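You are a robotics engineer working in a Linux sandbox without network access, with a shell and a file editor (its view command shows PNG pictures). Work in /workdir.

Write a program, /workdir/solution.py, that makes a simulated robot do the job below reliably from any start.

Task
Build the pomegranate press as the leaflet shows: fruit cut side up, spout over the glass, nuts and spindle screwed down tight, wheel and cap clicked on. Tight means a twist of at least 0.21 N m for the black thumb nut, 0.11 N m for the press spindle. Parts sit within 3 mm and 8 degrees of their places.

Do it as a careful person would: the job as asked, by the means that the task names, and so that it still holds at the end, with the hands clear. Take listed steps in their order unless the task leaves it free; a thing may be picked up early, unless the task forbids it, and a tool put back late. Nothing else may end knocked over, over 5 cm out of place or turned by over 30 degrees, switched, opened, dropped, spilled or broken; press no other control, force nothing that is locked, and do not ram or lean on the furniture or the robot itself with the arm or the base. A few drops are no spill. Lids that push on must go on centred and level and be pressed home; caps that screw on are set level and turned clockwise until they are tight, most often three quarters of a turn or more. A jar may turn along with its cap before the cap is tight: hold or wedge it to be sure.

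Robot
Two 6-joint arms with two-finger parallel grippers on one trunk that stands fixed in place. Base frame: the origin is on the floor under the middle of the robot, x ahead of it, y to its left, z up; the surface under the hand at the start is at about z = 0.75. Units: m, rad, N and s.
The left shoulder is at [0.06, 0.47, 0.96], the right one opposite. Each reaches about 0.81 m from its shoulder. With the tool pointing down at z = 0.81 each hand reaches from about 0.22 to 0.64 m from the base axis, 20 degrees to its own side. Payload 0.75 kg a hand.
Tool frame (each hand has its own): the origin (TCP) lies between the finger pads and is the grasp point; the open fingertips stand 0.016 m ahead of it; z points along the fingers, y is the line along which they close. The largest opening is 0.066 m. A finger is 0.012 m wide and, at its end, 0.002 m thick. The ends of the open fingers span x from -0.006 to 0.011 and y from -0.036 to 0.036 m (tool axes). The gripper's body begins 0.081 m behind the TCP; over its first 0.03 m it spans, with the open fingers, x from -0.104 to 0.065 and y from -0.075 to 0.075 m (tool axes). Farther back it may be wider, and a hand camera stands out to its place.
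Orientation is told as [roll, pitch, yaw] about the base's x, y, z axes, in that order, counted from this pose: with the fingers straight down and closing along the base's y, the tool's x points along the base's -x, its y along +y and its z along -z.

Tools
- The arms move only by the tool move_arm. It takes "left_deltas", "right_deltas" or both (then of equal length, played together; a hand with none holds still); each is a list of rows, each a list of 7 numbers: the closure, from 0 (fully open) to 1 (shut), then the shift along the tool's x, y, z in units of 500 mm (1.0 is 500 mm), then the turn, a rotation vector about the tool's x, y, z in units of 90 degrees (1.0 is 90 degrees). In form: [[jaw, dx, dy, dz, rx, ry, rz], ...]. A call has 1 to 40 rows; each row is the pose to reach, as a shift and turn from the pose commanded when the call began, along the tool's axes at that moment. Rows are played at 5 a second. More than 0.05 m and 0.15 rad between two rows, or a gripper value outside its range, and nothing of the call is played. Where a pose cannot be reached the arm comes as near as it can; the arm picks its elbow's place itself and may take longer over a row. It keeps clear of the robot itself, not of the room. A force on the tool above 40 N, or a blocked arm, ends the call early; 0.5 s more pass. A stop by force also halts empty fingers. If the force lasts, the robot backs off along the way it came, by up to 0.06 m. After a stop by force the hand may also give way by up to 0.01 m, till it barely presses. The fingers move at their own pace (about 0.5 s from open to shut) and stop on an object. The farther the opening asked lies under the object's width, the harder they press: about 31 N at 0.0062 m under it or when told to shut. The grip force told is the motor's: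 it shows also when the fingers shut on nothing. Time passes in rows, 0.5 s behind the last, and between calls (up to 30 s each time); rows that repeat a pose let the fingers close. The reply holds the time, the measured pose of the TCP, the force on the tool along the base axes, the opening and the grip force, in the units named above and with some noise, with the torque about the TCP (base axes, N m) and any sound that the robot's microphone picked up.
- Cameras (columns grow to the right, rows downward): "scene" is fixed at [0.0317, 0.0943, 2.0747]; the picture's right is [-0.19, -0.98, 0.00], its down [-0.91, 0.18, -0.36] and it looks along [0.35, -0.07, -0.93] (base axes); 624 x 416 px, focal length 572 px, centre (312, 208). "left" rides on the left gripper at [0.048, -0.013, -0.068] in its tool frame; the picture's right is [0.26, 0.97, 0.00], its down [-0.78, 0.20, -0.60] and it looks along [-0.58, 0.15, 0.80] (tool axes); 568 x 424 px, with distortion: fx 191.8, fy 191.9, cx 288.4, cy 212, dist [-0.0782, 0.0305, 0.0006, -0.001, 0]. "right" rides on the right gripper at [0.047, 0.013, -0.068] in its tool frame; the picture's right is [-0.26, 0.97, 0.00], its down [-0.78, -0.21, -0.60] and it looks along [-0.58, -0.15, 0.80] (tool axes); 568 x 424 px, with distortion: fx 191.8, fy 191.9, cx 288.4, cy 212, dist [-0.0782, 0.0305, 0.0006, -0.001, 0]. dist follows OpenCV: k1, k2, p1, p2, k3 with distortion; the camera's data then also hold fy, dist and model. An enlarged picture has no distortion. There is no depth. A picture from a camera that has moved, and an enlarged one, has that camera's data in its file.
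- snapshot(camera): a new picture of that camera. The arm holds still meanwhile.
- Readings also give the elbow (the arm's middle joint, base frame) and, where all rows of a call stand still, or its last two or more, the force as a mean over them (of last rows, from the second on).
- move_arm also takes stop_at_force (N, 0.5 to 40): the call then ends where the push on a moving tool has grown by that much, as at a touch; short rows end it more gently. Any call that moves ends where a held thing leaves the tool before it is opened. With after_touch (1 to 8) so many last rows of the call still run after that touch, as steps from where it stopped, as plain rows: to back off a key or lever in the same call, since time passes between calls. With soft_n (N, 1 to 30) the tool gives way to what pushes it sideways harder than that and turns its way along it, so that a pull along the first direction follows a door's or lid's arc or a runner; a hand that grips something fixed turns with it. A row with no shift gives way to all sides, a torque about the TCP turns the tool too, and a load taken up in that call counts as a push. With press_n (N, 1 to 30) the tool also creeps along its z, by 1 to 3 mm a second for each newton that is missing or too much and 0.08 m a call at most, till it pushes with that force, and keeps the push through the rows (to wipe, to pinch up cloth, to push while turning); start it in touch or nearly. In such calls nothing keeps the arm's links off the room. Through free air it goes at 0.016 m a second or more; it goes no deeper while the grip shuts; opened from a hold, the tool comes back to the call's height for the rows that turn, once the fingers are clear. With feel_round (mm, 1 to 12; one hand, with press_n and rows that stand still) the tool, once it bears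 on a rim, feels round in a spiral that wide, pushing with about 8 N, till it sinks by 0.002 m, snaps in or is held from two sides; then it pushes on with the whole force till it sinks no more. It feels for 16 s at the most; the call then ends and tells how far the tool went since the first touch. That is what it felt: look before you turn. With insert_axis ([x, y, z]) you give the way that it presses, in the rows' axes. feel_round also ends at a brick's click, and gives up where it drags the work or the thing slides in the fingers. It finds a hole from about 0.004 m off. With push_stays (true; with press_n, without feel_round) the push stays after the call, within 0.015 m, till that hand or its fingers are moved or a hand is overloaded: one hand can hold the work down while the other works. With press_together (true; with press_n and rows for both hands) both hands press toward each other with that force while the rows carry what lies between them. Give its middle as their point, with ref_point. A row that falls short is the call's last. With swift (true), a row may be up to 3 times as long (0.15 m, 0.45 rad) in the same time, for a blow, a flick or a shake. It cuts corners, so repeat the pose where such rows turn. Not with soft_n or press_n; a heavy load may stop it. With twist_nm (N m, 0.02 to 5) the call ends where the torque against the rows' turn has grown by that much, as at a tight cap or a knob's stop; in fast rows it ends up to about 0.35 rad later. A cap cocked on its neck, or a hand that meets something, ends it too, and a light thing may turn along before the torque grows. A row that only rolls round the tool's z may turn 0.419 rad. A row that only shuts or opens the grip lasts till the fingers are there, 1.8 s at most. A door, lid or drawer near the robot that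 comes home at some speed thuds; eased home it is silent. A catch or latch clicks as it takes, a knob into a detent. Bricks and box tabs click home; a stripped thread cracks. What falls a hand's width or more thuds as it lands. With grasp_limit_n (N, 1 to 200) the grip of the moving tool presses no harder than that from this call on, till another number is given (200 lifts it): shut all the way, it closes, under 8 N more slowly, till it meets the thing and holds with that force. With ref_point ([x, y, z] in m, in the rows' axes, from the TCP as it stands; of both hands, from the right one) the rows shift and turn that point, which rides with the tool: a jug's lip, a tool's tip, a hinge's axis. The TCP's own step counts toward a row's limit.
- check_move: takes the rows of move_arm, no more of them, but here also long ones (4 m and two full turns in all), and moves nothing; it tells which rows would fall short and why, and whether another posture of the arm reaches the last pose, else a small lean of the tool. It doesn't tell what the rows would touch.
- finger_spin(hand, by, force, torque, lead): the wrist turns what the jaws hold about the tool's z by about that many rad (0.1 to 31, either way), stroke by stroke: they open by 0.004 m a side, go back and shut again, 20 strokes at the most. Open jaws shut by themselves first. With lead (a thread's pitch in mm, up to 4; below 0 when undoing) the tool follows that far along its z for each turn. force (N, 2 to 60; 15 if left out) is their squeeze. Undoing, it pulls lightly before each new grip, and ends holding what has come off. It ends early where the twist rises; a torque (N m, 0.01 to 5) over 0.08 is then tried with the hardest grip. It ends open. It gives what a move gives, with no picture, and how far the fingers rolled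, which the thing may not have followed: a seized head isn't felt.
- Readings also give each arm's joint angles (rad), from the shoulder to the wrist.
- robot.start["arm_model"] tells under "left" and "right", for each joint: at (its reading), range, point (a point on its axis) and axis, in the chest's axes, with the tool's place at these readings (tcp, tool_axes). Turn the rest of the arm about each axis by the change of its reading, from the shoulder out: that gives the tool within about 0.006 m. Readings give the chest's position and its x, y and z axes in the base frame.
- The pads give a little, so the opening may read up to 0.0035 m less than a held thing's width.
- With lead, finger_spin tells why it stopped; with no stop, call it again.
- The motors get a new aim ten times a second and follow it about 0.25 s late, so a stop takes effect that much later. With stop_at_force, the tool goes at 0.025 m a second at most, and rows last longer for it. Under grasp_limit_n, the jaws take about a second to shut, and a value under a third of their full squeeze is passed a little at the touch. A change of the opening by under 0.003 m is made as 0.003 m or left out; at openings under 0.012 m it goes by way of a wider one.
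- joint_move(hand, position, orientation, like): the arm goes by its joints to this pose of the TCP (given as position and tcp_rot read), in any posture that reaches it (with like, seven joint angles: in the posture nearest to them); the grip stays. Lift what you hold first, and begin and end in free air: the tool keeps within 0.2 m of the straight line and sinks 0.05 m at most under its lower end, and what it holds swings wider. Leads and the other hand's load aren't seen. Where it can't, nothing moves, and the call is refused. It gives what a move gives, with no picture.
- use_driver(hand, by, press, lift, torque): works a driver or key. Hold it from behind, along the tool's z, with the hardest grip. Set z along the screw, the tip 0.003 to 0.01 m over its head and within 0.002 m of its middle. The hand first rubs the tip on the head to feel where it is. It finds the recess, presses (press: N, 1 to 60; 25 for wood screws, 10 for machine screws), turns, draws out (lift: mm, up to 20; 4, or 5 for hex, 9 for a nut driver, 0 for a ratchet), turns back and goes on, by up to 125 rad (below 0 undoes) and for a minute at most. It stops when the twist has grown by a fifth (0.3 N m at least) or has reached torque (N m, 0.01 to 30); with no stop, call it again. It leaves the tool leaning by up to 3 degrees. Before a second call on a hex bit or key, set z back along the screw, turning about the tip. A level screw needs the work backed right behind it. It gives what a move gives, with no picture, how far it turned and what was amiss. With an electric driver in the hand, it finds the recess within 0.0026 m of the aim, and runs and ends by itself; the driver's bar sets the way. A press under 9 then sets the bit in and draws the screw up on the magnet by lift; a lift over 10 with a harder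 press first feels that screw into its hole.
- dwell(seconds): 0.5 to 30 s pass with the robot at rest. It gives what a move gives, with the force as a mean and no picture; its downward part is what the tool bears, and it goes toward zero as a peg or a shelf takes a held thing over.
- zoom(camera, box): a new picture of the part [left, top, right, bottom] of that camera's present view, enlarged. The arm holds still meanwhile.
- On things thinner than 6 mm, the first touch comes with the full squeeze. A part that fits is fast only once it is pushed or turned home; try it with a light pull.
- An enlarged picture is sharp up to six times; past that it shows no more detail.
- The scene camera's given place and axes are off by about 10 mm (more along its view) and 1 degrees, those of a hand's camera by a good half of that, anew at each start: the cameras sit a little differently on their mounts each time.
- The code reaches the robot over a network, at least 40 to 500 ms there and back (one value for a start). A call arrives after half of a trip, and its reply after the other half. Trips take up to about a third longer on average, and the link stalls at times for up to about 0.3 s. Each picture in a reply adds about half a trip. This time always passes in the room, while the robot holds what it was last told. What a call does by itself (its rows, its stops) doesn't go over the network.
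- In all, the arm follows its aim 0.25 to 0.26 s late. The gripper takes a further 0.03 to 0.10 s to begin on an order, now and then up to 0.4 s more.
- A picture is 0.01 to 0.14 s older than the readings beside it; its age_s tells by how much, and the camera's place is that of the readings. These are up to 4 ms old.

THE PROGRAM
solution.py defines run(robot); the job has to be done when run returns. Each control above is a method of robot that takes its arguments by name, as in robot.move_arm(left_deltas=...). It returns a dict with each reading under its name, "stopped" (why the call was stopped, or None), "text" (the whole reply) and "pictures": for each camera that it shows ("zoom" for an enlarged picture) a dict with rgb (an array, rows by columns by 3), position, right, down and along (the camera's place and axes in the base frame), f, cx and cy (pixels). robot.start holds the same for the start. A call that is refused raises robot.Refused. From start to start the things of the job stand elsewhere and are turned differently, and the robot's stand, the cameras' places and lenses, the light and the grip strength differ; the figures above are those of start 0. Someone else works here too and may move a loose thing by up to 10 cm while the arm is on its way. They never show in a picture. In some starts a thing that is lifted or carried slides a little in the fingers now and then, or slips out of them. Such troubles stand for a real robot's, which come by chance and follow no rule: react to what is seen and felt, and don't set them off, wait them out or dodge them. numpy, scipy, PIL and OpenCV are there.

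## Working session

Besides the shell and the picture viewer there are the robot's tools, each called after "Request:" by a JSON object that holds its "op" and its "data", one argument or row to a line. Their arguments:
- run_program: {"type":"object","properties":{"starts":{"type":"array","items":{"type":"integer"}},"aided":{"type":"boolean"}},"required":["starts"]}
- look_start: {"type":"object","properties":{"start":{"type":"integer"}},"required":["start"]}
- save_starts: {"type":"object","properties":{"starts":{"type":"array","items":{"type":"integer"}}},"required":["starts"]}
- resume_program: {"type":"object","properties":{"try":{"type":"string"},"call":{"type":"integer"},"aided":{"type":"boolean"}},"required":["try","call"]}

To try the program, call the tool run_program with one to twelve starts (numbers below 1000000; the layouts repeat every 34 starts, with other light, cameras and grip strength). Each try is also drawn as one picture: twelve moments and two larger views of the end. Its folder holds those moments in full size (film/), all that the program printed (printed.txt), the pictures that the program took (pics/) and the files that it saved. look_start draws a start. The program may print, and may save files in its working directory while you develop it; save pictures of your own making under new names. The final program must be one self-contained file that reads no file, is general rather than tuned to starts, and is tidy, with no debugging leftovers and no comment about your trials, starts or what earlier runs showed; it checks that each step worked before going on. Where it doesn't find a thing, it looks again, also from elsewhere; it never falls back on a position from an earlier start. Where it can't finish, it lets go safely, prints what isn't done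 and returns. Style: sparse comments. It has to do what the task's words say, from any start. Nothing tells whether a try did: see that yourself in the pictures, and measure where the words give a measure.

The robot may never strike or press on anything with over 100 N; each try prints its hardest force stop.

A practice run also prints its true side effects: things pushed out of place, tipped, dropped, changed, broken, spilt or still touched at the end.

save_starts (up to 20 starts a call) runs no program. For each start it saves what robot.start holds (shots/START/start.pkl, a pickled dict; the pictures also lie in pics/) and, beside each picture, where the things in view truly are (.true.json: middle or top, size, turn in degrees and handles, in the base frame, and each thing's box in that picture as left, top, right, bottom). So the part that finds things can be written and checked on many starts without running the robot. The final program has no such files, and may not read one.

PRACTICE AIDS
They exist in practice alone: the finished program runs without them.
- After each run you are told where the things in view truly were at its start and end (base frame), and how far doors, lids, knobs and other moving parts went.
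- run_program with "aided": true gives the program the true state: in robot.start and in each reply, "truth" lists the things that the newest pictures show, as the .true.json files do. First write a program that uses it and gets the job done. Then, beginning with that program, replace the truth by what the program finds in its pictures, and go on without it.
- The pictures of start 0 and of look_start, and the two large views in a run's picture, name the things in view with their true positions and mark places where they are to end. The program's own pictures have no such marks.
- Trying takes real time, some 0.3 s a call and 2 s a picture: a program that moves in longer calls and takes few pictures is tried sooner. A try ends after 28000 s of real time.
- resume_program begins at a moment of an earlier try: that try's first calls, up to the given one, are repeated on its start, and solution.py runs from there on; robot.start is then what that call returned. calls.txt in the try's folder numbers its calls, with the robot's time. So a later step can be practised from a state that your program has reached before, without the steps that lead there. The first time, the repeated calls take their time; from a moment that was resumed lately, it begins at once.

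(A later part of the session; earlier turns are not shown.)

```bash
cd /workdir; cat src/k_job.py src/j1_drag.py
```

```text
# ---------------------------------------------------------------- the job

class Seat:
    """A part's place on the base, and how far above where it is let go it begins to engage (mm).

    `over` names the parts on which it is centred, wherever they have come to sit; a `loose` seat does not centre it.
    A part that clicks on rests `click` too high till it is pressed home.
    """

    def __init__(self, name, at, rise, over=(), loose=False, thread=None, click=0):
        self.name, self.at, self.rise = name, np.array(at) * MM, rise * MM
        self.over, self.loose, self.thread, self.click = over, loose, thread, click * MM
        self.guides, self.part, self.slack = [], None, max(2.8, rise / 30) * MM
        self.steps = self.setbacks = 0

    def pose(self):
        centres = [thing.pose[:2, 3] for thing in self.guides] + [self.at[:2]]
        return frame((*np.mean(centres, 0), self.at[2]))

    def start(self):
        """Where the part is let go: in its place, at the start of its thread or on its catch."""
        return raised(self.pose(), self.thread.travel if self.thread else self.click)

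    @property
    def ringed(self):
        """Those of the guides that lie free till this part is round them."""
        return [thing for thing in self.guides if thing.seat.rise == 0]

    @property
    def tender(self):
        """The things that a part which feels for its way would push about."""
        return self.ringed + [t for thing in self.guides for inner in thing.seat.ringed for t in (inner, thing)]

    def is_filled(self):
        if self.part.parent is None or any(norm(thing.pose[:2, 3] - self.at[:2]) > 2.7 * MM for thing in self.ringed):
            return False
        return norm(self.part.pose[:2, 3] - self.at[:2]) < 3.5 * MM


def seats():
    return [Seat("glass", (0, RING_Y, 15.8), 4.2, loose=True),
            Seat("strainer", (0, RING_Y, 45.8), 12, ["glass"], loose=True),
            Seat("pan", (0, 0, 72), 7),
            Seat("disc", (0, 0, 76), 7, ["pan"]),
            Seat("fruit", (0, 0, 85), 0, ["disc"], loose=True),
            Seat("basket", (0, 0, 76), 36, ["disc", "fruit"], loose=True),
            Seat("plate", (0, 0, 112), 14.2, ["basket"], loose=True),
            *[Seat("column", (x, 0, 15.8), 176.4) for x in (-ROD_X, ROD_X)],
            Seat("crossbar", (0, 0, 155.8), 36.4),
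            *[Seat("washer", (x, 0, 169.8), 22.4) for x in (-ROD_X, ROD_X)],
            *[Seat("nut", (x, 0, 173.8), 10.9, thread=Thread(7.5, 1.25, 0.3)) for x in (-ROD_X, ROD_X)],
            Seat("spindle", (0, 0, 144), 28, ["crossbar"], thread=Thread(10.2, 1.7, 0.18)),
            Seat("wheel", (0, 0, 198), 9, ["crossbar"], click=2),
            Seat("cap", (0, 0, 212.4), 4.8, ["wheel"], click=1.4)]


class Builder(Fastener):
    """Works through the leaflet's steps."""

    def __init__(self, robot):
        super().__init__(robot)
        self.to_do, self.done, self.sited = seats(), [], False

    def candidates(self, seat):
        """The thing that sits badly in a seat, or else the loose ones that fit it."""
        things = [t for t in self.named(seat.name) if t.parent is not self.base or t.seat is seat]
        if all(t.T is None for t in things):
            self.search(things[0])
        return [t for t in things if t.parent is self.base] or [t for t in things if t.T is not None]

    def plan(self, seat):
        """The thing for a seat, the way to take it, and the spot where it changes hands or grip, if it has to."""
        random = np.random.default_rng(seat.steps)

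        def best(source, target):
            ways = carries(self.arms, source, target)
            return sorted(ways, key=lambda way: way.price + 0.3 * seat.setbacks * random.normal())[:1]

        goal, options = self.base.T @ seat.start(), []
        ends = {t: (self.source(t), self.stances(t, goal, seat.rise + HOVER + 2 * MM, True)) for t in self.candidates(seat)}
        for thing, (source, target) in ends.items():
            options += [(way.price, thing, way, None) for way in best(source, target)]
        for thing, (source, target) in ends.items():
            for near, enough in ((MIDDLE, 4.5), (thing.T[:2, 3], 7), (goal[:2, 3], 9)):
                for spot in self.spots(thing, near) if all(option[0] > enough for option in options) else ():
                    stop = self.stances(thing, spot, 0.02)
                    for way in best(source, stop):
                        onward = min([20 + 20 * norm(spot[:2, 3] - MIDDLE)] + [other.price for other in best(stop, target)])
                        options.append((1.3 + max(way.price, onward) + 0.3 * min(way.price, onward), thing, way, spot))
        if not options:
            any(self.clear_round(thing) for thing in ends if thing.parent is None)
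            raise Trouble(f"no way is found to bring the {seat.name} to its place")
        log(f"plan {seat.name} {sorted((round(float(o[0]), 1), o[3] is None) for o in options)[:4]}")  #DBG
        return min(options, key=lambda option: option[0])[1:]

    def install(self, seat):
        """Does the next piece of work on a seat; tells whether its part is in place for good."""
        seat.guides = [self.named(name)[0] for name in seat.over]
        if seat.part is not None and seat.part.parent is self.base:
            return self.screw_down(seat.part, seat) if seat.thread else self.click_on(seat.part, seat)
        thing, way, spot = self.plan(seat)
        if spot is not None:
            self.move_over(way, thing, spot)
            return False
        self.pick(way.arm, thing, way.grip)
        thing.seat, seat.part, way.arm.clicked = seat, None, False
        self.fit_in(way.arm, seat, way.turn)
        self.put(way.arm, self.base)
        clicked = bool(seat.click) and way.arm.clicked
        excess = self.inspect(way.arm, thing, seat.pose() if clicked else seat.start())
        if not clicked and (abs(excess) > seat.slack or not self.centre(way.arm, thing, way.grip)):
            raise Trouble(f"the {thing.name} does not sit right")
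        seat.part = thing
        return clicked or not (seat.click or seat.thread)

    def click_on(self, thing, seat):
        arm = self.push_home(thing)
        excess = self.inspect(arm, thing, seat.pose())
        if not arm.clicked and excess > seat.click / 2:
            seat.part = thing if excess < seat.click + seat.slack else None
            raise Trouble(f"the {thing.name} has not clicked on")
        return True

    def step(self):
        self.let_go()
        if self.rack is None:
            return self.get_bearings()
        begun = any(t.seat is self.to_do[0] and t.parent is self.base for t in self.things)
        if self.done and not begun and not self.done[-1].is_filled():
            self.done[-1].part = None
            self.to_do.insert(0, self.done.pop())
        self.take_stock()
        too_far = self.headroom(self.base.T) < 0 and all(t.parent is not self.base for t in self.named("column"))
        self.sited = not too_far and (self.sited or self.to_do[0].setbacks > 2 or not self.shut_in(self.base.T))
        if not self.sited:
            self.sited = self.bring_base_nearer()
        elif self.install(self.to_do[0]):
            self.done.append(self.to_do.pop(0))

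    def build(self):
        while self.to_do and self.to_do[0].setbacks < 7 and self.to_do[0].steps < 20:
            seat = self.to_do[0]
            seat.steps += 1
            try:
                self.step()
            except (Trouble, self.robot.Refused) as trouble:
                print(f"Setback with the {seat.name}: {trouble}")
                log("TROUBLE", trouble)  #DBG
                seat.setbacks += 1
            checkpoint(self)  #DBG

    def unload(self):
        """Lowers whatever is still held till it bears on something, and opens the hand."""
        for arm in self.arms:
            if arm.held is not None:
                self.sink(arm, raised(arm.T, TABLE - apply(arm.T, arm.load())[:, 2].min()), 0, 0.006, stop_at_force=18)
                self.put(arm, None)

    def stand_back(self):
        for action in (self.let_go, self.unload, self.make_room):
            try:
                action()
            except (Trouble, self.robot.Refused) as trouble:
                print(f"While standing back: {trouble}")


def run(robot):
    builder = Builder(robot)
    try:
        builder.build()
    finally:
        builder.stand_back()
    if builder.to_do:
        print("Not done:", ", ".join(seat.name for seat in builder.to_do))
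    else:
        print("The press is built.")


# ---------------------------------------------------------------- pulling the base within reach

ROD_GRIP = np.array([3, 0, 0]) * MM


def backed_off(G):
    """A pose of the tool on a rod, drawn back along the fingers till they are clear of it."""
    return G @ frame((0, 0, -min(0.038 / max(norm(G[:2, 2]), 0.01), (0.22 - G[2, 3]) / -G[2, 2])))


def between(A, B, share):
    return nudged(A, offset(A, B) * share)


class Mover(Handler):
    """Clears the way and slides the base to where a hand can stand upright over its screws."""

    def loose_parts(self):
        return [t for t in self.things if t.name in PARTS and t.T is not None and t.parent is None]

    def headroom(self, T):
        """How much reach is to spare for turning the spindle and both nuts with an upright hand."""
        spare = []
        for x, height in ((0, 0.252), (-ROD_X * MM, 0.225), (ROD_X * MM, 0.225)):
            wrist = apply(T, (x, 0, height + TOOL_LENGTH))
            spare.append(max(0.599 - norm(wrist - arm.shoulder) for arm in self.arms))
        return min(spare)

    def sweep(self, goal):
        rows = np.array([self.base.obstacles(between(self.base.T, goal, s))[0] for s in np.linspace(0, 1, 12)])
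        rows[:, 6:8] = 0, 2
        return rows

    def in_the_way(self, goal, margin=0.012):
        """The things that the base would come close to; it may leave from beside one."""
        rows, found = self.sweep(goal), []
        for thing in self.things:
            if thing is not self.base and thing.parent is None and thing.T is not None:
                skin = apply(thing.T, thing.kind.skin)
                if distances(skin, rows, floor=False).min() < margin:
                    gaps = np.array([distances(skin, row[None], floor=False).min() for row in rows])
                    least = max(gaps[0], 0) - 1 * MM + 0.15 * norm(rows[:, :2] - rows[0, :2])
                    found += [thing] if (gaps < np.minimum(least, margin))[1:].any() else []
        return found

    def stages(self, T):
        """The obstacles of the base at this pose, and then those that each step adds; the tall ones with a margin."""
        stages = [self.base.obstacles(T)] + [Thing(seat.name, T @ seat.pose()).obstacles() for seat in seats()]
        for rows in stages:
            rows[rows[:, 7] > TABLE + 0.1, 4] += 7 * MM
        return stages

    def shut_in(self, T):
        """The parts from which the press, built at this pose, would keep the hands when their turn comes."""
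        def effort(thing, press):
            source, best = Stances(thing, thing.T, self.rise_of(thing), np.vstack([self.clutter, self.rack.obstacles(), *press])), 10
            for hold, arm in itertools.product(holds(thing, thing.T), self.arms):
                if best > 2:
                    best = min([best] + [price for price, _ in source.options(arm, hold)])
            return best

        stages, moved = self.stages(T), self.in_the_way(T)
        parts = [t for t in self.loose_parts() if t not in moved]
        return [t for t in parts if effort(t, stages[:PARTS.index(t.name) + 2]) > effort(t, []) + 1.5]

    def choose_stand(self):
        """Where the press is to be built, and the parts that it would shut in there."""
        options, now, tried = [], yaw_of(self.base.T), []
        for x, y in itertools.product(np.arange(0.33, 0.52, 0.008), np.arange(-0.2, 0.28, 0.008)):
            T = frame((x, y, TABLE), rz(now - math.remainder(now, math.pi / 2)))
            spare = self.headroom(T)
            if spare > 2 * MM and self.ground(apply(T, self.base.kind.skins[0]))[0].min() > 3 * MM:
                moved = self.in_the_way(T)
                if self.rack not in moved:
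                    options.append((len(moved) + 25 * abs(y) + 8 * x + 3 * math.exp(-spare / 0.004), T))
        for price, T in sorted(options, key=lambda option: option[0]):
            if all(norm(offset(T, other)) > 0.025 and price < total for total, other, _ in tried):
                parts = self.shut_in(T)
                tried.append((price + 2 * len(parts), T, parts))
        if not tried:
            raise Trouble("there is no room for the base within reach")
        return min(tried, key=lambda option: option[0])[1:]

    def put_aside(self, thing, stand, zone):
        """Takes a thing out of a zone, to where the press on its stand leaves it in reach; tells whether it found a place."""
        source, options = self.source(thing), []
        obstacles = np.vstack([self.obstacles(thing), *self.stages(stand)[:PARTS.index(thing.name) + 1]])
        for spot in self.spots(thing, thing.T[:3, 3], zone):
            ways = carries(self.arms, source, Stances(thing, spot, 0.02, obstacles))
            options += [(way.price + 6 * norm(spot[:2, 3] - thing.T[:2, 3]), way, spot) for way in ways[:1]]
        if options:
            _, way, spot = min(options, key=lambda option: option[0])
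            self.move_over(way, thing, spot)
        return bool(options)

    def clear_round(self, thing):
        """Takes away the nearest of the loose parts that crowd a thing; tells whether there was one."""
        zone = np.array([[*thing.T[:2, 3], 0, 0, thing.kind.radius + 0.05, 0, 0, 2, 1, 0]])
        gaps = {t: distances(apply(t.T, t.kind.skin), zone, False).min() for t in self.loose_parts() if t is not thing}
        return any(self.put_aside(t, self.base.T, zone) for t in sorted(gaps, key=gaps.get) if gaps[t] < 0)

    def rod_grips(self, arm, x, goal):
        """Poses of the tool on a rod, in the base's frame, with the jaws closing along the pull."""
        poses, others, options = [between(self.base.T, goal, s) for s in (0, 0.33, 0.67, 1)], self.obstacles(self.base), []
        pull = unit(apply(goal, (x, 0, 0)) - apply(self.base.T, (x, 0, 0))) @ poses[1][:3, :3]
        for height, ahead, tilt, azimuth in itertools.product((0.1, 0.125, 0.15, 0.165), (0, 7 * MM), TILTS, np.arange(24) * math.tau / 24):
            G, price, q = hand_pose((x, 0, height), azimuth, tilt, ROD_GRIP + ahead * UP), 0, None
            askew = 1 - (G[:3, 1] @ pull) ** 2
            stations = [(T, G) for T in poses] + [(T, backed_off(G)) for T in (poses[0], goal)]
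            for T, pose in stations if askew < 0.6 else ():
                q = arm.readings(T @ pose, q)
                gap = 0 if q is None else clearance(arm, q, np.vstack([others, self.base.obstacles(T)]), 0.036)
                if gap < 6 * MM:
                    break
                price = max(price, strain(q) + 4 * math.exp(-gap / 0.008))
                if T is goal and pose is not G:
                    options.append((price + 25 * height + 150 * ahead + 0.3 * abs(tilt) + 8 * askew, G))
        return sorted(options, key=lambda option: option[0])[:70]

    def plan_drag(self, stand):
        """A pose on the way to the stand, as far as may be, and the grips by which the base gets there."""
        def apart(A, B):
            a, b = (apply(G, HAND_BALLS[:, :3]) for G in (A, B))
            return (norm(a[:, None] - b) - HAND_BALLS[:, 3:] - HAND_BALLS[:, 3]).min() > 0.012

        for share in (1, 0.6, 0.3):
            goal = between(self.base.T, stand, share)
            grips = [[self.rod_grips(arm, arm.sign * x * MM, goal) for arm in self.arms] for x in (-ROD_X, ROD_X)]
            pairs = [(p + r, A, B) for both in grips for (p, A), (r, B) in itertools.product(*both) if apart(A, B)]
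            if pairs:
                return goal, dict(zip(self.arms, min(pairs, key=lambda pair: pair[0])[1:]))
        raise Trouble("the hands cannot reach the rods of the base")

    def drag(self, goal, grips):
        log("drag", [(round(G[2, 3], 2), round(tilt_of(G @ frame(R=DOWN)) / DEG), round(abs(G[1, 1]), 2)) for G in grips.values()])  #DBG
        for arm, G in grips.items():
            self.travel(arm, self.above(arm, self.base.T @ backed_off(G), 0), alone=arm is self.arms[0])
            self.sight_press(arm, 5, 2)
            arm.set_jaw(0.036)
            arm.line(self.base.T @ backed_off(G))
            arm.line(self.base.T @ G)
            arm.settle(self.base.T @ G, within=1 * MM, slack=2 * MM, tries=3)
        for arm in self.arms:
            arm.set_jaw(0, 200)
        if all(3 * MM < arm.opening < 11 * MM for arm in self.arms):
            self.haul(goal)
        for arm in self.arms:
            arm.set_jaw(0.036)
            arm.relax()
        for arm, G in grips.items():
            arm.line(arm.T @ inv(G) @ backed_off(G))
            arm.set_jaw(FULL_OPENING)
        self.park(self.arms[1])
        self.sight_press(self.arms[0], 8, 5)

    def haul(self, goal):
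        """Moves both hands with the base in short pulls, leading each by what it trails, and reckons its pose from theirs."""
        start, aims, leads = self.base.T, [arm.T for arm in self.arms], np.zeros((2, 3))
        holds, way = [inv(start) @ T for T in aims], offset(start, goal)
        pulls = int(max(norm(way[:3]) / 0.025, norm(way[3:]) / 0.1)) + 1
        for share in np.r_[1:pulls + 1, pulls] / pulls:
            wanted = [between(start, goal, share) @ hold for hold in holds]
            origins, aims = aims, [shifted(T, lead) for T, lead in zip(wanted, leads)]
            paths = [[arm.readings(between(A, B, s), arm.q) for s in np.r_[1:7, 6] / 6] for arm, A, B in zip(self.arms, origins, aims)]
            if any(q is None for path in paths for q in path):
                return
            orders = [arm.rows(path) for arm, path in zip(self.arms, paths)]
            reply = self.robot.move_arm(left_deltas=orders[0][0], right_deltas=orders[1][0])
            for arm, (_, aim), T, lead in zip(self.arms, orders, wanted, leads):
                arm.took(reply, aim)
                lead[:2] = np.clip(lead[:2] + 0.8 * (T - arm.T)[:2, 3], -0.02, 0.02)
            a, c, b, d = (apply(T, ROD_GRIP) for T in holds + [arm.T for arm in self.arms])
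            turn = math.atan2((d - b)[1], (d - b)[0]) - math.atan2((c - a)[1], (c - a)[0])
            self.base.T = level(frame((b + d) / 2, rz(turn)) @ frame(-(a + c) / 2))
            log(f"  hauled {mmdeg(offset(between(start, goal, share), self.base.T))} leads {leads[:, :2].ravel() * 1e3} apart {norm((d - b)[:2]) * 1e3:.1f}")  #DBG
            if reply["stopped"]:
                return

    def bring_base_nearer(self):
        """Clears one thing away or, once the way is free, slides the base; tells whether that has gone all the way."""
        stand, shut_in = self.choose_stand()
        blocking = self.in_the_way(stand)
        log(f"stand {stand[:2, 3] * 1e3} way {[t.name for t in blocking]} shut {[t.name for t in shut_in]}")  #DBG
        if any(self.put_aside(thing, stand, self.sweep(stand)) for thing in blocking + shut_in):
            return False
        if blocking:
            raise Trouble(f"there is no place to put the {blocking[0].name} aside")
        goal, grips = self.plan_drag(stand)
        self.drag(goal, grips)
        return norm(offset(goal, stand)) < 1 * MM
```

```bash
cd /workdir; cat src/f_plan.py
```

```text
# ---------------------------------------------------------------- keeping clear

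def distances(points, obstacles, floor=True):
    """Signed distance from each point to the nearest obstacle or to the table."""
    x, y, hx, hy, r, wall, low, high, c, s = obstacles.T
    dx, dy, z = points[:, :1] - x, points[:, 1:2] - y, points[:, 2:]
    u, v = np.abs(c * dx + s * dy) - hx, np.abs(c * dy - s * dx) - hy
    side = np.hypot(np.maximum(u, 0), np.maximum(v, 0)) + np.minimum(np.maximum(u, v), 0) - r
    side = np.where(wall > 0, np.abs(side + wall / 2) - wall / 2, side)
    over = np.maximum(low - z, z - high)
    gap = np.hypot(np.maximum(side, 0), np.maximum(over, 0)) + np.minimum(np.maximum(side, over), 0)
    return np.minimum(gap.min(1, initial=1.0), points[:, 2] - TABLE if floor else 1.0)


def finger_skin():
    points = []
    for z in (*np.arange(15.5, -20, -3), -22, -27, -33, -40, -50, -60):
        s = (15.5 - max(z, -40)) / 55.5
        low, high = (-1.6 - 20.4 * s, 8.4 + 10.5 * s) if z > -45 else (-29, 26)
        points += [(x, y, z) for x in np.linspace(low, high, 3 + 2 * (z < -10)) for y in (5.5 * s, 1.8 + 24.6 * s)]
    return np.array(points) * MM


def hand_balls():
    """Balls (middle and radius) that fill the gripper's body, its camera and its housing, with a margin."""
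    balls = [(x, y, -96, 21) for x in (-10, 10) for y in np.linspace(-60, 60, 7)]
    balls += [(x, y, z, 20) for x, z in ((32, -85), (52, -76)) for y in (-14, 14)]
    balls += [(x, y, z, 22) for x, z in ((-35, -122), (-60, -127), (-88, -116), (-82, -135)) for y in (-10, 10)]
    balls += [(0, 0, z, 42) for z in (-125, -150, -175, -200)]
    return np.array(balls) * MM


FINGER_SKIN, HAND_BALLS = finger_skin(), hand_balls()


def finger_points(opening):
    return np.vstack([(FINGER_SKIN + (0, opening / 2, 0)) * (1, side, 1) for side in (-1, 1)])


def clearance(arm, q, obstacles, opening, load=None, exempt=None, floor=True):
    """How near the fingers, the held thing's points or the arm come to the obstacles.

    The fingers are not checked against the `exempt` obstacles, which they are meant to touch.
    """
    T, joints, _ = arm.links(q + arm.misreading(q))
    tips = apply(T, finger_points(opening) if load is None else np.vstack([finger_points(opening), load]))
    limb = joints[3] + np.linspace(0.1, 1, 8)[:, None] * (joints[2] - joints[3])
    bulk = np.vstack([apply(T, HAND_BALLS[:, :3]), limb])
    everything = obstacles if exempt is None else np.vstack([obstacles, exempt])
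    return min(distances(tips, obstacles, floor).min(), (distances(bulk, everything) - np.r_[HAND_BALLS[:, 3], [0.04] * 8]).min())


def lifted(arm, q, height):
    """The leg that raises the tool to a height, drawing it in toward the shoulder where it must."""
    T = arm.tool(q)
    inward = unit((arm.shoulder - T[:3, 3] + T[:3, 2] * TOOL_LENGTH) * (1, 1, 0))
    for pull in (0, 0.01, 0.025, 0.05, 0.09):
        leg = arm.leg(q, shifted(T, UP * max(height - T[2, 3], 0) + inward * pull))
        if leg is not None:
            return leg
    return None


def joint_line(a, b):
    return list(np.linspace(a, b, 2 + int(np.abs(a - b).max() / 0.03)))


def exits(arm, q, clear):
    """Ways out from a posture: some way straight up, and then by the joints."""
    random, found = np.random.default_rng(0), []
    for rise in random.uniform(0, 0.16, 90):
        up = lifted(arm, q, arm.tool(q)[2, 3] + rise)
        if up is not None and clear(up):
            on = joint_line(up[-1], up[-1] + random.uniform() * random.normal((0, -0.5, 0, 0, 0, 0), 0.3))
            if strain(on[-1]) < strain(q) + 1 and arm.readings(arm.tool(on[-1]), on[-1]) is not None and clear(on):
                found.append([up, on])
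    return found


def route(arm, start, goal, obstacles, opening, load=None, gap=0.012):
    """Legs from one set of joint readings to another: up no higher than needed, across, and down."""
    ends = [arm.tool(q) for q in (start, goal)]
    floor = [clearance(arm, q, obstacles, opening, load) for q in (start, goal)]

    def clear(leg, least):
        return all(clearance(arm, q, obstacles, opening, load) >= least for q in leg[::-1])

    low, high = sorted(T[2, 3] for T in ends)
    least = [min(f - 1.5 * MM, 4 * MM) for f in floor]
    for loosely, height in itertools.product((load is None, True), [low, *np.arange(high, 1.2, 0.02)]):
        up, down = lifted(arm, start, height), lifted(arm, goal, height)
        if up is None or down is None:
            continue
        options = [arm.leg(up[-1], arm.tool(down[-1]), turns) for turns in (0, 1, -1)]
        options = [leg for leg in options if leg is not None and np.abs(leg[-1] - down[-1]).max() < 0.05]
        if loosely:
            options.append(joint_line(up[-1], down[-1]))
        for across in options:
            if clear(across, gap) and clear(up, least[0]) and clear(down, least[1]):
                return [up, across, down[::-1]]
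    ways = [[way for way in exits(arm, q, functools.partial(clear, least=room)) if clear(way[1][-1:], gap + 0.01)]
            for q, room in zip((start, goal), least)]
    for (up, out), (down, into) in sorted(itertools.product(*ways), key=lambda pair: norm(pair[0][1][-1] - pair[1][1][-1])):
        if clear(joint_line(out[-1], into[-1]), gap):
            return [up, out, joint_line(out[-1], into[-1]), into[::-1], down[::-1]]
    return None


# ---------------------------------------------------------------- choosing grips

TILTS = np.array([0, -12, 12, -22, 22, -32, 32, -41, 41, -50, 50, -60, 60, -72, 72, -85, 85]) * DEG


def hand_pose(point, azimuth, tilt, grip=(0, 0, 0)):
    """The tool's pose with `grip` at the point; a positive tilt leans the hand back, away from the azimuth."""
    return frame(point, rz(azimuth) @ ry(-tilt) @ DOWN) @ frame(-np.array(grip, float))


def lean_of(T):
    return math.atan2(-T[2, 0], -T[2, 2])


def grip_pose(kind, azimuth, tilt, side, slant):
    """The tool's pose in the frame of the thing that it grips; slanted jaws pinch a head across its rims or faces."""
    if slant:
        grip = (3.4 * MM, 0, (22.5 if abs(slant) > 1 else 10.5) * MM)
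        return frame((0, 0, kind.at), rz(azimuth) @ rx(slant)) @ hand_pose((0, 0, 0), 0, tilt, grip)
    lift = 5 * MM * (abs(math.cos(tilt)) + abs(math.sin(tilt)) - 1) if kind.at < 0.013 else 0
    point = rz(azimuth) @ (0, side * kind.aside, kind.at + lift)
    return hand_pose(point, azimuth, tilt, (2.5 * MM * (tilt != 0), 0, 10.5 * MM))


def holds(thing, T):
    """The tilts, sides and slants by which a thing at this pose may be gripped."""
    found = list(itertools.product(TILTS, (1, -1) if thing.kind.aside else (1,), (0,)))
    if lies(T):
        found += [(sign * tilt * DEG, 1, 0) for tilt in (97, 110, 122, 133) for sign in (-1, 1)]
    if lies(T) and thing.name == "spindle":
        found += [(math.pi / 2, 1, sign * math.pi / 2) for sign in (-1, 1)]
        found += [(sign * tilt * DEG, 1, slant * DEG) for tilt in (30, 42, 124, 136) for sign in (-1, 1) for slant in (-70, -36, 36, 70)]
    return found


def azimuths(thing, side):
    return [a for a in np.arange(24) * math.tau / 24 if thing.name != "pan" or side * math.cos(a) > -0.7]


def strain(q):
    """A price for postures near a straight elbow, a straight wrist or the end of a joint's travel."""
    ends = np.minimum(q - JOINT_LOW, JOINT_HIGH - q)[[0, 1, 3, 4, 5]]
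    return 2 * math.exp((0.3 - q[2]) / 0.15) + 3 * math.exp(-abs(q[4]) / 0.2) + (q[4] < 0) + np.exp(-ends / 0.1).sum() + 0.1 * q[3] ** 2


class Stances:
    """The ways in which the arms can hold a thing at one pose and raise it straight by `rise`."""

    def __init__(self, thing, T, rise, obstacles, seat=False):
        self.thing, self.T, self.rise, self.seat, self.known = thing, T, rise, seat, {}
        self.opening, self.least = (thing.kind.ajar, -0.5 * MM) if seat else (thing.kind.open, 1.5 * MM)
        self.own = thing.obstacles(T)
        reach = norm(obstacles[:, :2] - T[:2, 3]) - norm(obstacles[:, 2:4]) - obstacles[:, 4]
        self.obstacles = obstacles[reach < 0.4]

    def price(self, arm, grip):
        T = self.T @ grip
        if abs(T[2, 1]) > 0.35 or T[2, 2] > 0.1 or apply(T, finger_points(self.opening))[:, 2].min() < TABLE - 1 * MM:
            return math.inf
        q = arm.readings(T)
        top = None if q is None else arm.readings(raised(T, self.rise), q)
        if top is None or np.abs(top - q).max() > 1.2:
            return math.inf
        gap = 1.0
        for height in np.r_[0, self.rise, np.arange(0.035, TABLE + 0.2 - T[2, 3], 0.035)]:
            on_way = arm.readings(raised(T, height), q) if height else q
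            if on_way is not None:
                spare = clearance(arm, on_way, self.obstacles, self.opening, exempt=self.own, floor=False)
                gap = min(gap, spare - 4 * MM * (height > self.rise + 0.01))
            if gap < self.least:
                return math.inf
        lean = lean_of(T)
        price = 4 * math.exp(-gap / (5 * MM)) + max(strain(q), strain(top)) + (lean / 0.8) ** 2 + 0.6 * max(lean, 0) + 3 * abs(T[2, 1])
        if self.seat and len(self.thing.kind.marks):
            marks = apply(inv(grip), self.thing.kind.marks)
            price += (~arm.covers(marks) | fingers(self.thing.kind.width, 2).hides(marks, arm.mount[:3, 3])).sum()
        return price

    def options(self, arm, hold):
        key = arm, hold
            prices = [(self.price(arm, grip_pose(self.thing.kind, a, *hold)), a) for a in azimuths(self.thing, hold[1])]
            self.known[key] = sorted(option for option in prices if option[0] < math.inf)


class Carry:
    """Which arm takes a thing, by which grip, and by how much it turns a round thing on the way."""

    def __init__(self, price, arm, grip, turn):
        self.price, self.arm, self.grip, self.turn = price, arm, grip, turn


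def carries(arms, source, target):
    """The ways to take a thing from one pose to another in one go, the cheapest first."""
    kind, found = source.thing.kind, []
    for hold, arm in itertools.product(holds(source.thing, source.T), arms):
        if not lies(target.T) and any((hold[0] / 0.8) ** 2 > carry.price for carry in found) or not source.options(arm, hold):
            continue
        for (first, a), (second, b) in itertools.product(source.options(arm, hold), target.options(arm, hold)):
            turn = wrap(b - a)
            if not kind.symmetry or abs(math.remainder(turn, kind.symmetry)) < 1e-6:
                swing = norm(rotvec(target.T[:3, :3] @ rz(turn) @ source.T[:3, :3].T))
                found.append(Carry(first + second + 0.1 * swing + (hold[2] != 0), arm, (a, *hold), turn))
    return sorted(found, key=lambda carry: carry.price)
```

```bash
cd /workdir; cat src/h_cell.py src/i_skills.py
```

```text
# ---------------------------------------------------------------- the workplace

TRUNK = np.array([[0, 0, 0.18, 0.7, 0, 0, 0, 0.85, 1, 0]] + [[0.06, y, 0, 0, 0.1, 0, 0, 1.04, 1, 0] for y in (-0.47, 0.47)])
PARTS = ["glass", "strainer", "pan", "disc", "fruit", "basket", "plate", "column", "column", "crossbar",
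         "washer", "washer", "nut", "nut", "spindle", "wheel", "cap"]


class Cell:
    """Knows the arms, the cameras and where the things are."""

    def __init__(self, robot):
        self.robot = robot
        self.arms = [Arm(robot, side) for side in HANDS]
        self.camera = FixedCamera(robot.start["pictures"]["scene"])
        self.calibration = Calibration([*self.arms, self.camera])
        self.base = Thing("base")
        self.things = [self.base]
        self.clutter, self.rack, self.ground = TRUNK, None, None

    def obstacles(self, *without):
        standing = [t for t in self.things if t.T is not None and t.holder is None and t not in without]
        return np.vstack([self.clutter] + [t.obstacles() for t in standing])

    def rest(self, arm):
        return arm.readings(hand_pose((0.15, -0.62 * arm.sign, 1.08), -0.9 * arm.sign, 0))

    def park(self, arm):
        if norm(arm.q - self.rest(arm)) > 0.1:
            self.travel(arm, self.rest(arm), False)

    def travel(self, arm, goal, alone=True, **options):
        for other in self.arms:
            if alone and other is not arm:
                self.park(other)
        legs = route(arm, arm.q, goal, self.obstacles(), arm.opening, arm.load(), **options)
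        if legs is None:
            raise Trouble(f"no free way for the {arm.side} arm")
        arm.follow(legs)

    def make_room(self):
        for arm in self.arms:
            up = lifted(arm, arm.q, 1.06) or [arm.q]
            arm.follow([up, list(np.linspace(up[-1], self.rest(arm), 40))])

    def viewpoints(self, arm, place, marks):
        """Joint readings, well above everything near a place, from which the hand's camera shows these marks."""
        random, found, hand = np.random.default_rng(1), [], fingers(FULL_OPENING, 3)
        for _ in range(4000):
            point = place + random.uniform((-0.26, -0.22, 0.25), (0, 0.22, 0.32))
            T = hand_pose(point, random.uniform(-2.2, 2.2), random.uniform(-35, 50) * DEG)
            q = arm.readings(T) if 0.28 < point[0] < 0.6 else None
            if q is None or q[2] < 0.6 or abs(q[3]) > 1.3 or abs(q[5]) > 2.6 or q[4] < 0.4:
                continue
            local = apply(inv(arm.camera(q)[0]), marks)
            if (np.abs(local[:, :2]) < (0.95, 0.75) * local[:, 2:]).all():
                if hand.hides(apply(inv(T), marks), arm.mount[:3, 3]).mean() < 0.1:
                    found.append(q)
        return [q for q in found[:200] if clearance(arm, q, self.obstacles(), FULL_OPENING) > 0.04]

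    def sight_base(self, arm):
        calibration, place = self.calibration, len(self.calibration.places) - 1
        T, doubt = calibration.places[place], calibration.doubt(arm, arm.q, place)
        blur = 2 * norm(doubt[:3]).max()
        view = arm.look(np.vstack([apply(T, BASE.corners) + d for d in np.r_[np.eye(3), -np.eye(3)] * blur]), 1.05)
        fit = locate([(view, arm.blockers())], BASE, T, doubt, 6)
        keep(view, [(BASE, fit.T)], "cal")  #DBG
        log(f"sight {arm.side} score {fit.score:.2f} n {fit.count} surprise {fit.surprise:.1f} {mmdeg(offset(T, fit.T))}")  #DBG
        if fit.score < 0.32 or fit.count < 60:
            return False
        calibration.add(arm, arm.q, place, view, fit)
        self.base.T = calibration.places[place]
        return True

    def sight_fingers(self, arm):
        shape = Shape(*fingers(arm.opening).solids[::2], *finger_windows(arm.opening))
        view = arm.look(apply(arm.T, [(x, y, z) for x in (-0.01, 0.02) for y in (-0.045, 0.045) for z in (-0.015, 0.02)]))
        doubt, nearer = 2 * self.calibration.doubt(arm, arm.q, None), unit(view.eye - arm.T[:3, 3])
        fits = [locate([(view, ())], shape, shifted(arm.T, d * MM * nearer), doubt) for d in range(-9, 10, 3)]
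        fit = max(fits, key=lambda fit: fit.score)
        keep(view, [(shape, fit.T)], "fingers")  #DBG
        log(f"fingers {arm.side} score {fit.score:.2f} n {fit.count} surprise {fit.surprise:.1f} {mmdeg(offset(arm.T, fit.T))}")  #DBG
        if fit.score > 0.38:
            self.calibration.add(arm, arm.q, None, view, fit)
        return fit.score > 0.38

    def calibrate(self, arm, views=7):
        """Looks at the base from the postures that tell the most about the arm's errors."""
        calibration, done, fingers_seen = self.calibration, 0, 0
        options = self.viewpoints(arm, self.base.T[:3, 3], apply(self.base.T, self.base.kind.skin[::9]))

        def worth(q):
            C, target, J = calibration.chain_of(arm, q, len(calibration.places) - 1)
            far = norm(C[:3, 3] - target[:3, 3]) / 0.3
            J = np.linalg.solve(spread(0.5 * far ** 2, 0.15 * far), J)
            return np.linalg.slogdet(np.eye(6) + J @ calibration.covariance @ J.T)[1] - 0.2 * norm(q - arm.q)

        for _ in range(min(views + 5, len(options))):
            q = options.pop(max(range(len(options)), key=lambda k: worth(options[k])))
            self.travel(arm, q, gap=0.035)
            done += self.sight_base(arm)
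            if done >= 3 and fingers_seen < 3:
                fingers_seen += self.sight_fingers(arm)
            if done == views:
                return calibration.weed()
        raise Trouble(f"the {arm.side} camera does not find the base")

    def get_bearings(self):
        self.make_room()
        view = overview(self.robot, self.camera)
        fit = find_base(TopView(view))
        if fit is None:
            raise Trouble("the base is not to be seen")
        self.calibration.new_place(fit.T)
        self.calibration.add(self.camera, None, len(self.calibration.places) - 1, view, fit)
        self.base.T = self.calibration.places[-1]
        for arm in self.arms:
            self.calibrate(arm)
        self.rack = Thing("rack", level(find_rack(self.look_over()).T))
        self.things += [self.rack] + [Thing(name) for name in PARTS]
        for name, seats in RACK_SEATS.items():
            for thing, at in zip(self.named(name), seats):
                thing.mount(self.rack, frame(np.array(at) * MM))

    def named(self, name):
        return [thing for thing in self.things if thing.name == name]

    def look_over(self):
        for arm in self.arms:
            self.park(arm)
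        view = overview(self.robot, self.camera)
        keep(view, [], "over")  #DBG
        return TopView(view)

    def assembly(self, carrier, skip=None):
        """The shape of the base or the rack with all that sits on it, and those things."""
        things = [t for t in self.things if t.parent is carrier and t is not skip]
        return Shape(*carrier.kind.shape.solids, *[Posed(t.kind.shape, t.pose) for t in things]), things

    def follow_up(self, top, carrier, finder):
        """Notices when the base or the rack has been moved."""
        shape, _ = self.assembly(carrier)
        fit = top.fit(shape, level(carrier.T), shift=3, turn=1)
        log(f"  {carrier.name} {fit.score:.2f} {mmdeg(offset(level(carrier.T), fit.T))}")  #DBG
        anew = finder(top) if fit.score < 0.4 else None
        if anew is not None:
            anew = top.fit(shape, level(anew.T), shift=3, turn=1)
            log(f"  {carrier.name} anew {anew.score:.2f} {mmdeg(offset(level(carrier.T), anew.T))}")  #DBG
            fit = anew if anew.score > fit.score + 0.1 else fit
        move = offset(carrier.T, fit.T)
        if fit.score > 0.3 and (norm(move[:2]) > 5 * MM or abs(move[5]) > 2 * DEG):
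            carrier.T = level(fit.T)

    def search(self, thing):
        """Looks for a thing with the hands' cameras, first where the press and the rack hide the table from above."""
        eye, known = self.camera.nominal[:3, 3], [t for t in self.things if t.T is not None]
        behind = [level(t.T)[:3, 3] + 0.11 * unit((t.T[:3, 3] - eye) * (1, 1, 0)) for t in (self.base, self.rack)]
        for place in behind + [np.array([0.48, y, TABLE]) for y in (0.35, 0.05, -0.25)]:
            marks = place + [0.06 * heading(a) for a in range(6)]

            def worth(option):
                C = option[0].camera(option[1])[0]
                hidden = np.any([t.kind.shape.hides(apply(inv(t.T), marks), apply(inv(t.T), C[:3, 3])) for t in known], 0)
                return unit(C[:3, 3] - place)[2] - C[2, 2] - hidden.mean()

            options = [(arm, q) for arm in self.arms for q in self.viewpoints(arm, place + (0.1, 0, 0), marks)[:40]]
            if options:
                arm, q = max(options, key=worth)
                self.travel(arm, q, gap=0.035)
                view = arm.look(place + 2.5 * (marks - place))
                keep(view, [], "search")  #DBG
                top = TopView(view)
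                for found in survey(top, [thing], known) or survey(top, [thing], known, self.base):
                    thing.T = found.T
                    return
        raise Trouble(f"the {thing.name} is not to be seen")

    def take_stock(self):
        """Finds the loose parts anew; one that is hidden from above is taken to be where it was last seen."""
        top = self.look_over()
        self.follow_up(top, self.base, find_base)
        self.follow_up(top, self.rack, find_rack)
        loose = [t for t in self.things if t.name in PARTS and t.parent is None]
        known = [t for t in self.things if t not in loose]
        found, hidden = survey(top, loose, known), top.cover([t for t in known if t is not self.rack])
        pairs = [(1 if old.T is None else norm(offset(old.T, new.T)[:3]), old, new)
                 for old in loose for new in found if old.name == new.name]
        for _, old, new in sorted(pairs, key=lambda pair: pair[0]):
            if old in loose and new in found:
                if old.T is None or not lies(new.T) or norm(apply(inv(old.T) @ new.T, new.kind.skin) - new.kind.skin).max() > 0.012:
                    old.T = new.T
                loose.remove(old)
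                found.remove(new)
        for thing in loose:
            if thing.T is not None and hidden[top.cover([thing], 0)].sum() < 0.25 * top.cover([thing], 0).sum():
                thing.T = None
            if thing.T is None:
                self.seek_aloft(top, thing)
            log(f"not found {thing.name} {thing.T is not None}")  #DBG
        self.clutter = np.vstack([TRUNK, find_clutter(top, [t for t in self.things if t.T is not None])])
        self.ground = Ground(top)

    def seek_aloft(self, top, thing):
        """Looks whether a lost thing has fallen into one of its seats, or onto the board of the base or the rack."""
        places = [(self.rack, frame(np.array(at) * MM)) for at in RACK_SEATS.get(thing.name, ())]
        places += [(self.base, thing.seat.start())] if thing.seat else []
        others = [t for t in self.things if t.T is not None]
        for parent, pose in places:
            if not any(t.name == thing.name and norm(offset(t.T, parent.T @ pose)[:3]) < 0.01 for t in others):
                score = top.fit(thing.kind.shape, parent.T @ pose, others, turn=3.0 if thing.kind.symmetry else 0.0).score
                log(f"  in seat {thing.name} {parent.name} {score:.2f}")  #DBG
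                if score > 0.42:
                    return thing.mount(parent, pose)
        for deck in (self.rack, self.base):
            for found in survey(top, [Thing(thing.name)], others, deck):
                thing.T = found.T

    def blockers(self, arm, *skip):
        return arm.blockers() + [(t.kind.shape, t.T) for t in self.things if t.T is not None and t not in skip]

    def aim(self, arm, thing, margin):
        corners = apply(thing.T, thing.kind.skin)
        return arm.look(np.vstack([corners + d for d in np.r_[np.eye(3), -np.eye(3)] * margin]), 1.05)

    def sight(self, arm, thing, shift, turn, view=None, pivot=None):
        """Fits a thing to a picture of the hand's camera; shift and turn tell how sure its pose is, about a pivot."""
        view = view or self.aim(arm, thing, 2.5 * max(shift) * MM)
        pivot = frame(apply(thing.T, (0, 0, thing.kind.at))) if pivot is None else pivot
        doubt = lever(pivot[:3, 3], thing.T[:3, 3]) @ spread(shift, turn, pivot[:3, :3])
        blockers = self.blockers(arm, thing)
        fit = locate([(view, blockers)], thing.kind.shape, thing.T, doubt)
        if fit.score < 0.5:
            wider = locate_widely(view, blockers, thing.kind.shape, thing.T, 4 * doubt)
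            log(f"  wider {fit.score:.2f} {wider.score:.2f} n {fit.count} {wider.count} {mmdeg(offset(fit.T, wider.T))}")  #DBG
            fit = wider if wider.score > fit.score + 0.12 and wider.count > 0.6 * fit.count else fit
        keep(view, [(thing.kind.shape, fit.T)], thing.name)  #DBG
        log(f"  sight {thing.name} score {fit.score:.2f} n {fit.count} surprise {fit.surprise:.1f} {mmdeg(offset(thing.T, fit.T))}")  #DBG
        return fit

    def sight_press(self, arm, shift=2.0, turn=0.4, views=(), skip=None):
        """Measures the base, with all that is built on it, where the hand's camera sees it now."""
        shape, built = self.assembly(self.base, skip)
        views = [self.aim(arm, self.base, 2 * shift * MM), *views]
        blockers = self.blockers(arm, self.base, *built)
        prior, middle = level(self.base.T), self.base.T[:3, 3] + 0.1 * UP
        doubt = lever(middle, prior[:3, 3]) @ spread([shift, shift, 2], [0.4, 0.4, turn])
        fit = locate([(view, blockers) for view in views], shape, prior, doubt, 2)
        [keep(view, [(shape, fit.T)], "press") for view in views[::2]]  #DBG
        log(f"  sight press score {fit.score:.2f} n {fit.count} surprise {fit.surprise:.1f} {mmdeg(offset(prior, fit.T))}")  #DBG
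        if fit.score < 0.25:
            raise Trouble("the press is not where it was")
        self.base.T = fit.T


# ---------------------------------------------------------------- taking and setting down

HOVER = 6 * MM
MIDDLE = np.array([0.4, 0.0])


def resting_poses(thing):
    """The ways in which a thing may be left on the table, at the origin."""
    kind = thing.kind
    if thing.name != "spindle" and not (thing.name == "column" and lies(thing.T)):
        return [frame((0, 0, TABLE), rz(yaw)) for yaw in np.arange(0, kind.symmetry or 0.1, 30 * DEG)]
    slope = math.asin(thing.T[2, 2]) if abs(thing.T[2, 2]) < 0.25 else 10 * DEG * (thing.name == "spindle")
    poses = [lying((0, 0, 0), yaw, slope, kind) for yaw in np.arange(8) * math.pi / 4]
    return [raised(T, TABLE - apply(T, kind.skin)[:, 2].min()) for T in poses]


class Handler(Cell):
    """Takes things and sets them down."""

    def above(self, arm, T, height):
        """Joint readings over a pose of the tool, this high or as near to it as the arm comes."""
        best = q = arm.readings(T)
        if q is None:
            raise Trouble("a pose is out of reach")
        for rise in (height / 2, height):
            leg = lifted(arm, q, T[2, 3] + rise)
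            best = best if leg is None else leg[-1]
        return best

    def lookout(self, arm, T, height, thing):
        """Joint readings for a look at a thing: from over a pose of the tool where that shows it well."""
        for rise in height + np.arange(5) * 0.015 if not lies(thing.T) else ():
            q = self.above(arm, T, rise)
            if arm.covers(apply(inv(arm.tool(q)) @ thing.T, thing.kind.skin)).mean() > 0.95:
                return q
        return self.overlook(arm, thing, self.above(arm, T, height))

    def overlook(self, arm, thing, near):
        """Joint readings, not far from given ones, from which the hand's camera looks down on a thing."""
        marks, options = apply(thing.T, thing.kind.skin), []
        rays = [ry(-angle * DEG)[:, 2] for angle in (12, 40)]
        for azimuth, tilt, ray, far in itertools.product(np.arange(12) * math.tau / 12, TILTS[:13], rays, (0.14, 0.18, 0.24)):
            T = hand_pose(marks.mean(0), azimuth, tilt, arm.mount[:3, 3] * (1, 0, 1) + far * ray)
            q = arm.readings(T)
            if q is not None and arm.covers(apply(inv(T), marks)).all():
                options.append((6 * T[2, :3] @ ray + 0.2 * norm(q - near) + 5 * far + 0.2 * strain(q), q))
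        obstacles, others = self.obstacles(), self.blockers(arm, thing)[1:]
        for _, q in sorted(options, key=lambda option: option[0]):
            eye = arm.camera(q)[0][:3, 3]
            hidden = np.any([shape.hides(apply(inv(T), marks + 3 * MM * UP), apply(inv(T), eye)) for shape, T in others], 0)
            if clearance(arm, q, obstacles, arm.opening) > 0.02 and (thing.parent or hidden.mean() < 0.2):
                return q
        return near

    def come_to(self, arm, q):
        """Goes straight to joint readings where the tool hardly turns on the way, and else by a free way."""
        if norm(offset(arm.T, arm.tool(q))[3:]) < 0.2 and norm(offset(arm.T, arm.tool(q))[:2]) < 0.03:
            arm.line(arm.tool(q))
        else:
            self.travel(arm, q, gap=0.006)

    def find_close(self, arm, thing):
        """Measures a thing that is about to be taken; tells how far it is from where it was thought to be."""
        before = thing.T
        if lies(before):
            return self.find_lying_close(arm, thing)
        turn = 3 if thing.kind.symmetry else 0.01
        lean = 0.3 if thing.parent is None else 1.5
        fit = self.sight(arm, thing, [5, 5, 1.5], [lean, lean, turn])
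        if fit.score < 0.25:
            thing.lose()
        thing.T = fit.T if thing.parent else level(fit.T, fit.T[2, 3])
        return norm(offset(before, fit.T)[:2])

    def find_lying_close(self, arm, thing):
        kind, before = thing.kind, thing.T
        view = self.aim(arm, thing, 0.015)
        centre = [*apply(before, (0, 0, kind.at)), math.atan2(before[1, 2], before[0, 2]), math.asin(before[2, 2])]
        fit = match_metal([(view, view.steeliness(2.5))], kind, centre, [5 * MM, 5 * MM, 1.5 * MM, 8 * DEG, 6 * DEG])
        keep(view, [(kind.shape, fit.T)], thing.name)  #DBG
        log(f"  lying {thing.name} score {fit.score:.2f} tilt {tilt_of(fit.T) / DEG:.0f} {mmdeg(offset(before, fit.T))}")  #DBG
        if fit.score < 0.3:
            thing.lose()
        thing.T = fit.T
        return norm(apply(fit.T, (0, 0, kind.at)) - centre[:3])

    def grasp(self, arm, thing, grip):
        """Looks closely at a thing and brings the open fingers round it."""
        if arm.jaw > 0:
            arm.set_jaw(FULL_OPENING)
        for _ in range(2):
            goal = thing.T @ grip_pose(thing.kind, *grip)
            over = thing.obstacles()[:, 7].max() - goal[2, 3] + 0.022
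            self.travel(arm, self.lookout(arm, goal, over + 0.015 + 0.03 * max(lean_of(goal), 0), thing))
            if self.find_close(arm, thing) < 0.012:
                return self.reach_round(arm, thing, grip)
            if self.source(thing).price(arm, grip_pose(thing.kind, *grip)) == math.inf:
                break
        raise Trouble(f"the {thing.name} has shifted")

    def reach_round(self, arm, thing, grip):
        goal = thing.T @ grip_pose(thing.kind, *grip)
        over = thing.obstacles()[:, 7].max() - goal[2, 3] + 0.022
        arm.set_jaw(thing.kind.ajar if thing.parent is self.base else thing.kind.open)
        self.come_to(arm, self.above(arm, goal, over - 0.002))
        if norm(arm.stray(goal, (0, 0, 0))[:2]) > 6 * MM and arm.readings(raised(goal, over - 0.008), arm.q) is not None:
            arm.line(raised(goal, over - 0.008))
        arm.settle(raised(goal, arm.T[2, 3] - goal[2, 3]), within=1.0 * MM, slack=4 * MM, tries=3)
        arm.line(raised(goal, 1.0 * MM), 0.008)
        arm.settle(goal, within=0.8 * MM, slack=1.2 * MM, tries=4)

    def close_on(self, arm, thing, grip):
        kind, play = thing.kind, (15 if grip[3] else 5) * MM
        arm.set_jaw(0, kind.force)
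        if not max(kind.width - play, 0.4 * kind.width) < arm.opening < kind.width + play:
            self.release(arm, thing)
            raise Trouble(f"the fingers did not close on the {thing.name}")
        thing.mount(arm)
        thing.pose[1, 3] -= apply(thing.pose, rz(grip[0]) @ (0, grip[2] * kind.aside, kind.at))[1]
        arm.held, arm.gripped, arm.as_taken = thing, arm.opening, thing.pose.copy()

    def pick(self, arm, thing, grip):
        log(f"pick {thing.name} {arm.side} az {grip[0] / DEG:.0f} tilt {grip[1] / DEG:.0f} {grip[2]}")  #DBG
        rise = self.rise_of(thing)
        self.grasp(arm, thing, grip)
        self.close_on(arm, thing, grip)
        self.lift(arm, raised(arm.T, rise))

    def lift(self, arm, goal):
        """Goes up to a pose, and on till the readings show that it has got there."""
        arm.line(goal, 0.008)
        if goal[2, 3] - arm.T[2, 3] > 3 * MM:
            arm.settle(goal, within=3 * MM, slack=3 * MM, tries=3)

    def rise_of(self, thing):
        """How far a thing has to go straight up to come free."""
        if thing.parent is self.rack:
            return (0.045 if thing.name == "column" else 0.008) + HOVER
        return 0.012 if thing.parent is None else max(thing.seat.start()[2, 3] + thing.seat.rise - thing.pose[2, 3], 0) + HOVER

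    def withdraw(self, arm, thing):
        height = thing.obstacles()[:, 7].max() + 0.022
        for T in (raised(arm.T, max(height - arm.T[2, 3], 0.005)), raised(arm.T, 0.012)):
            if arm.readings(T, arm.q) is not None:
                return arm.line(T, 0.012)

    def sight_held(self, arm):
        thing = arm.held
        view = self.aim(arm, thing, 8 * MM)
        turn = [3, 3, 2.5] if thing.kind.aside else [1, 3, 1.5]
        fit = self.sight(arm, thing, [1.5, 0.5, 1.5], turn, view, arm.T @ frame((0, 0, 0.01)))
        if fit.score < 0.2:
            raise Trouble(f"the {thing.name} does not sit in the fingers as it should")
        thing.T = fit.T
        return view

    def put(self, arm, parent):
        thing, arm.held = arm.held, None
        thing.mount(parent)
        self.release(arm, thing)

    def release(self, arm, thing):
        arm.set_jaw(thing.kind.ajar)
        arm.relax()
        self.withdraw(arm, thing)
        arm.set_jaw(FULL_OPENING)

    def sink(self, arm, goal, depth, speed, **options):
        """Lowers the tool toward `depth` under the goal; tells how far above the goal it has stayed."""
        leg = arm.leg(arm.q, raised(goal, -depth))
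        if leg is None:
            raise Trouble("the way down is out of reach")
        arm.follow([leg], speed, free=False, **options)
        log(f"  sink {mmdeg(-arm.stray(goal, (0, 0, 0.01)))}")  #DBG
        return arm.T[2, 3] - goal[2, 3]

    def set_down(self, arm, T, measure=True):
        """Stands the held thing on the table."""
        thing = arm.held
        self.travel(arm, self.above(arm, raised(T, 0.012) @ inv(thing.pose), 0.015))
        if measure and not lies(T):
            self.sight_held(arm)
        goal = T @ inv(thing.pose)
        arm.line(raised(goal, 5 * MM), 0.012)
        self.sink(arm, goal, 3.5 * MM, 0.003)
        self.put(arm, None)
        thing.T = thing.T if lies(T) else level(thing.T)

    def spots(self, thing, near, avoid=None, count=10):
        """Free poses on the table for a thing, well apart, and as near to a point as may be."""
        step = 4 * MM
        grid = np.stack(np.meshgrid(np.arange(0.2, 0.7, step), np.arange(-0.5, 0.6, step), indexing="ij"), -1)
        points = np.c_[grid.reshape(-1, 2), np.full(grid[..., 0].size, TABLE)]
        others = self.obstacles(thing) if avoid is None else np.vstack([self.obstacles(thing), avoid])
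        others[:, 6] = 0
        inland, bare = self.ground(points)
        room = np.float32(np.min([distances(points, others, False), inland + 0.004, bare + 0.014], 0).reshape(grid.shape[:2]))
        attitudes, found = resting_poses(thing), []
        for T in attitudes:
            footprint = np.zeros((81, 81), np.uint8)
            for skin in thing.kind.skins:
                cv2.fillConvexPoly(footprint, cv2.convexHull(np.int32(apply(T, skin)[:, 1::-1] / step + 40.5)), 1)
            free = cv2.erode(room, footprint, borderValue=0)
            price = np.where(free > 0.015, norm(grid - near[:2]) + 3 * np.maximum(0.04 - free, 0), np.inf)
            for _ in range(max(count // len(attitudes), count // 3)):
                if price.min() < np.inf:
                    spot = grid[np.unravel_index(price.argmin(), price.shape)]
                    found.append(shifted(T, (*spot, 0)))
                    price[norm(grid - spot) < 0.045] = np.inf
        return found

    def stances(self, thing, T, rise, seat=False):
        return Stances(thing, T, rise, self.obstacles(thing), seat)

    def source(self, thing):
        return self.stances(thing, thing.T, self.rise_of(thing), thing.parent is self.base)

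    def move_over(self, carry, thing, spot):
        self.pick(carry.arm, thing, carry.grip)
        self.set_down(carry.arm, spot @ frame(R=rz(carry.turn)))

    def put_away(self, arm):
        """Leaves the held thing on a free spot; one that has rolled far in the fingers is left for the table to right."""
        thing = arm.held
        places = arm.T[:2, 3], MIDDLE - (0, 0.15 * arm.sign), MIDDLE - (0, 0.35 * arm.sign)
        for (measure, pose), near in itertools.product(((True, thing.pose), (False, arm.as_taken)), places):
            thing.pose, options = pose, []
            tips, obstacles = apply(inv(pose), finger_points(thing.kind.open)), self.obstacles()
            for spot, turn in itertools.product(self.spots(thing, near), np.arange(0, math.tau, thing.kind.symmetry or 15 * DEG)):
                spot = spot @ frame(R=rz(turn))
                gap = max(0.0, TABLE + 0.5 * MM - apply(spot, tips)[:, 2].min())
                if gap < 0.012:
                    price = Stances(thing, raised(spot, gap), 0.02, obstacles).price(arm, inv(pose))
                    options.append((price + gap / MM, raised(spot, gap)))
            price, spot = min(options, key=lambda option: option[0], default=(math.inf, None))
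            if price < math.inf:
                return self.set_down(arm, spot, measure)
        raise Trouble(f"there is no place to put the {thing.name} down")

    def let_go(self):
        """Gets both hands empty and up from the things."""
        for arm in self.arms:
            if arm.held is None and arm.jaw > 0:
                arm.set_jaw(min(arm.opening + 0.01, FULL_OPENING))
                arm.relax()
                arm.follow([lifted(arm, arm.q, max(1.0, arm.T[2, 3])) or [arm.q, arm.q]])
                arm.set_jaw(FULL_OPENING)
        for arm in self.arms:
            if arm.held is not None:
                self.put_away(arm)
```

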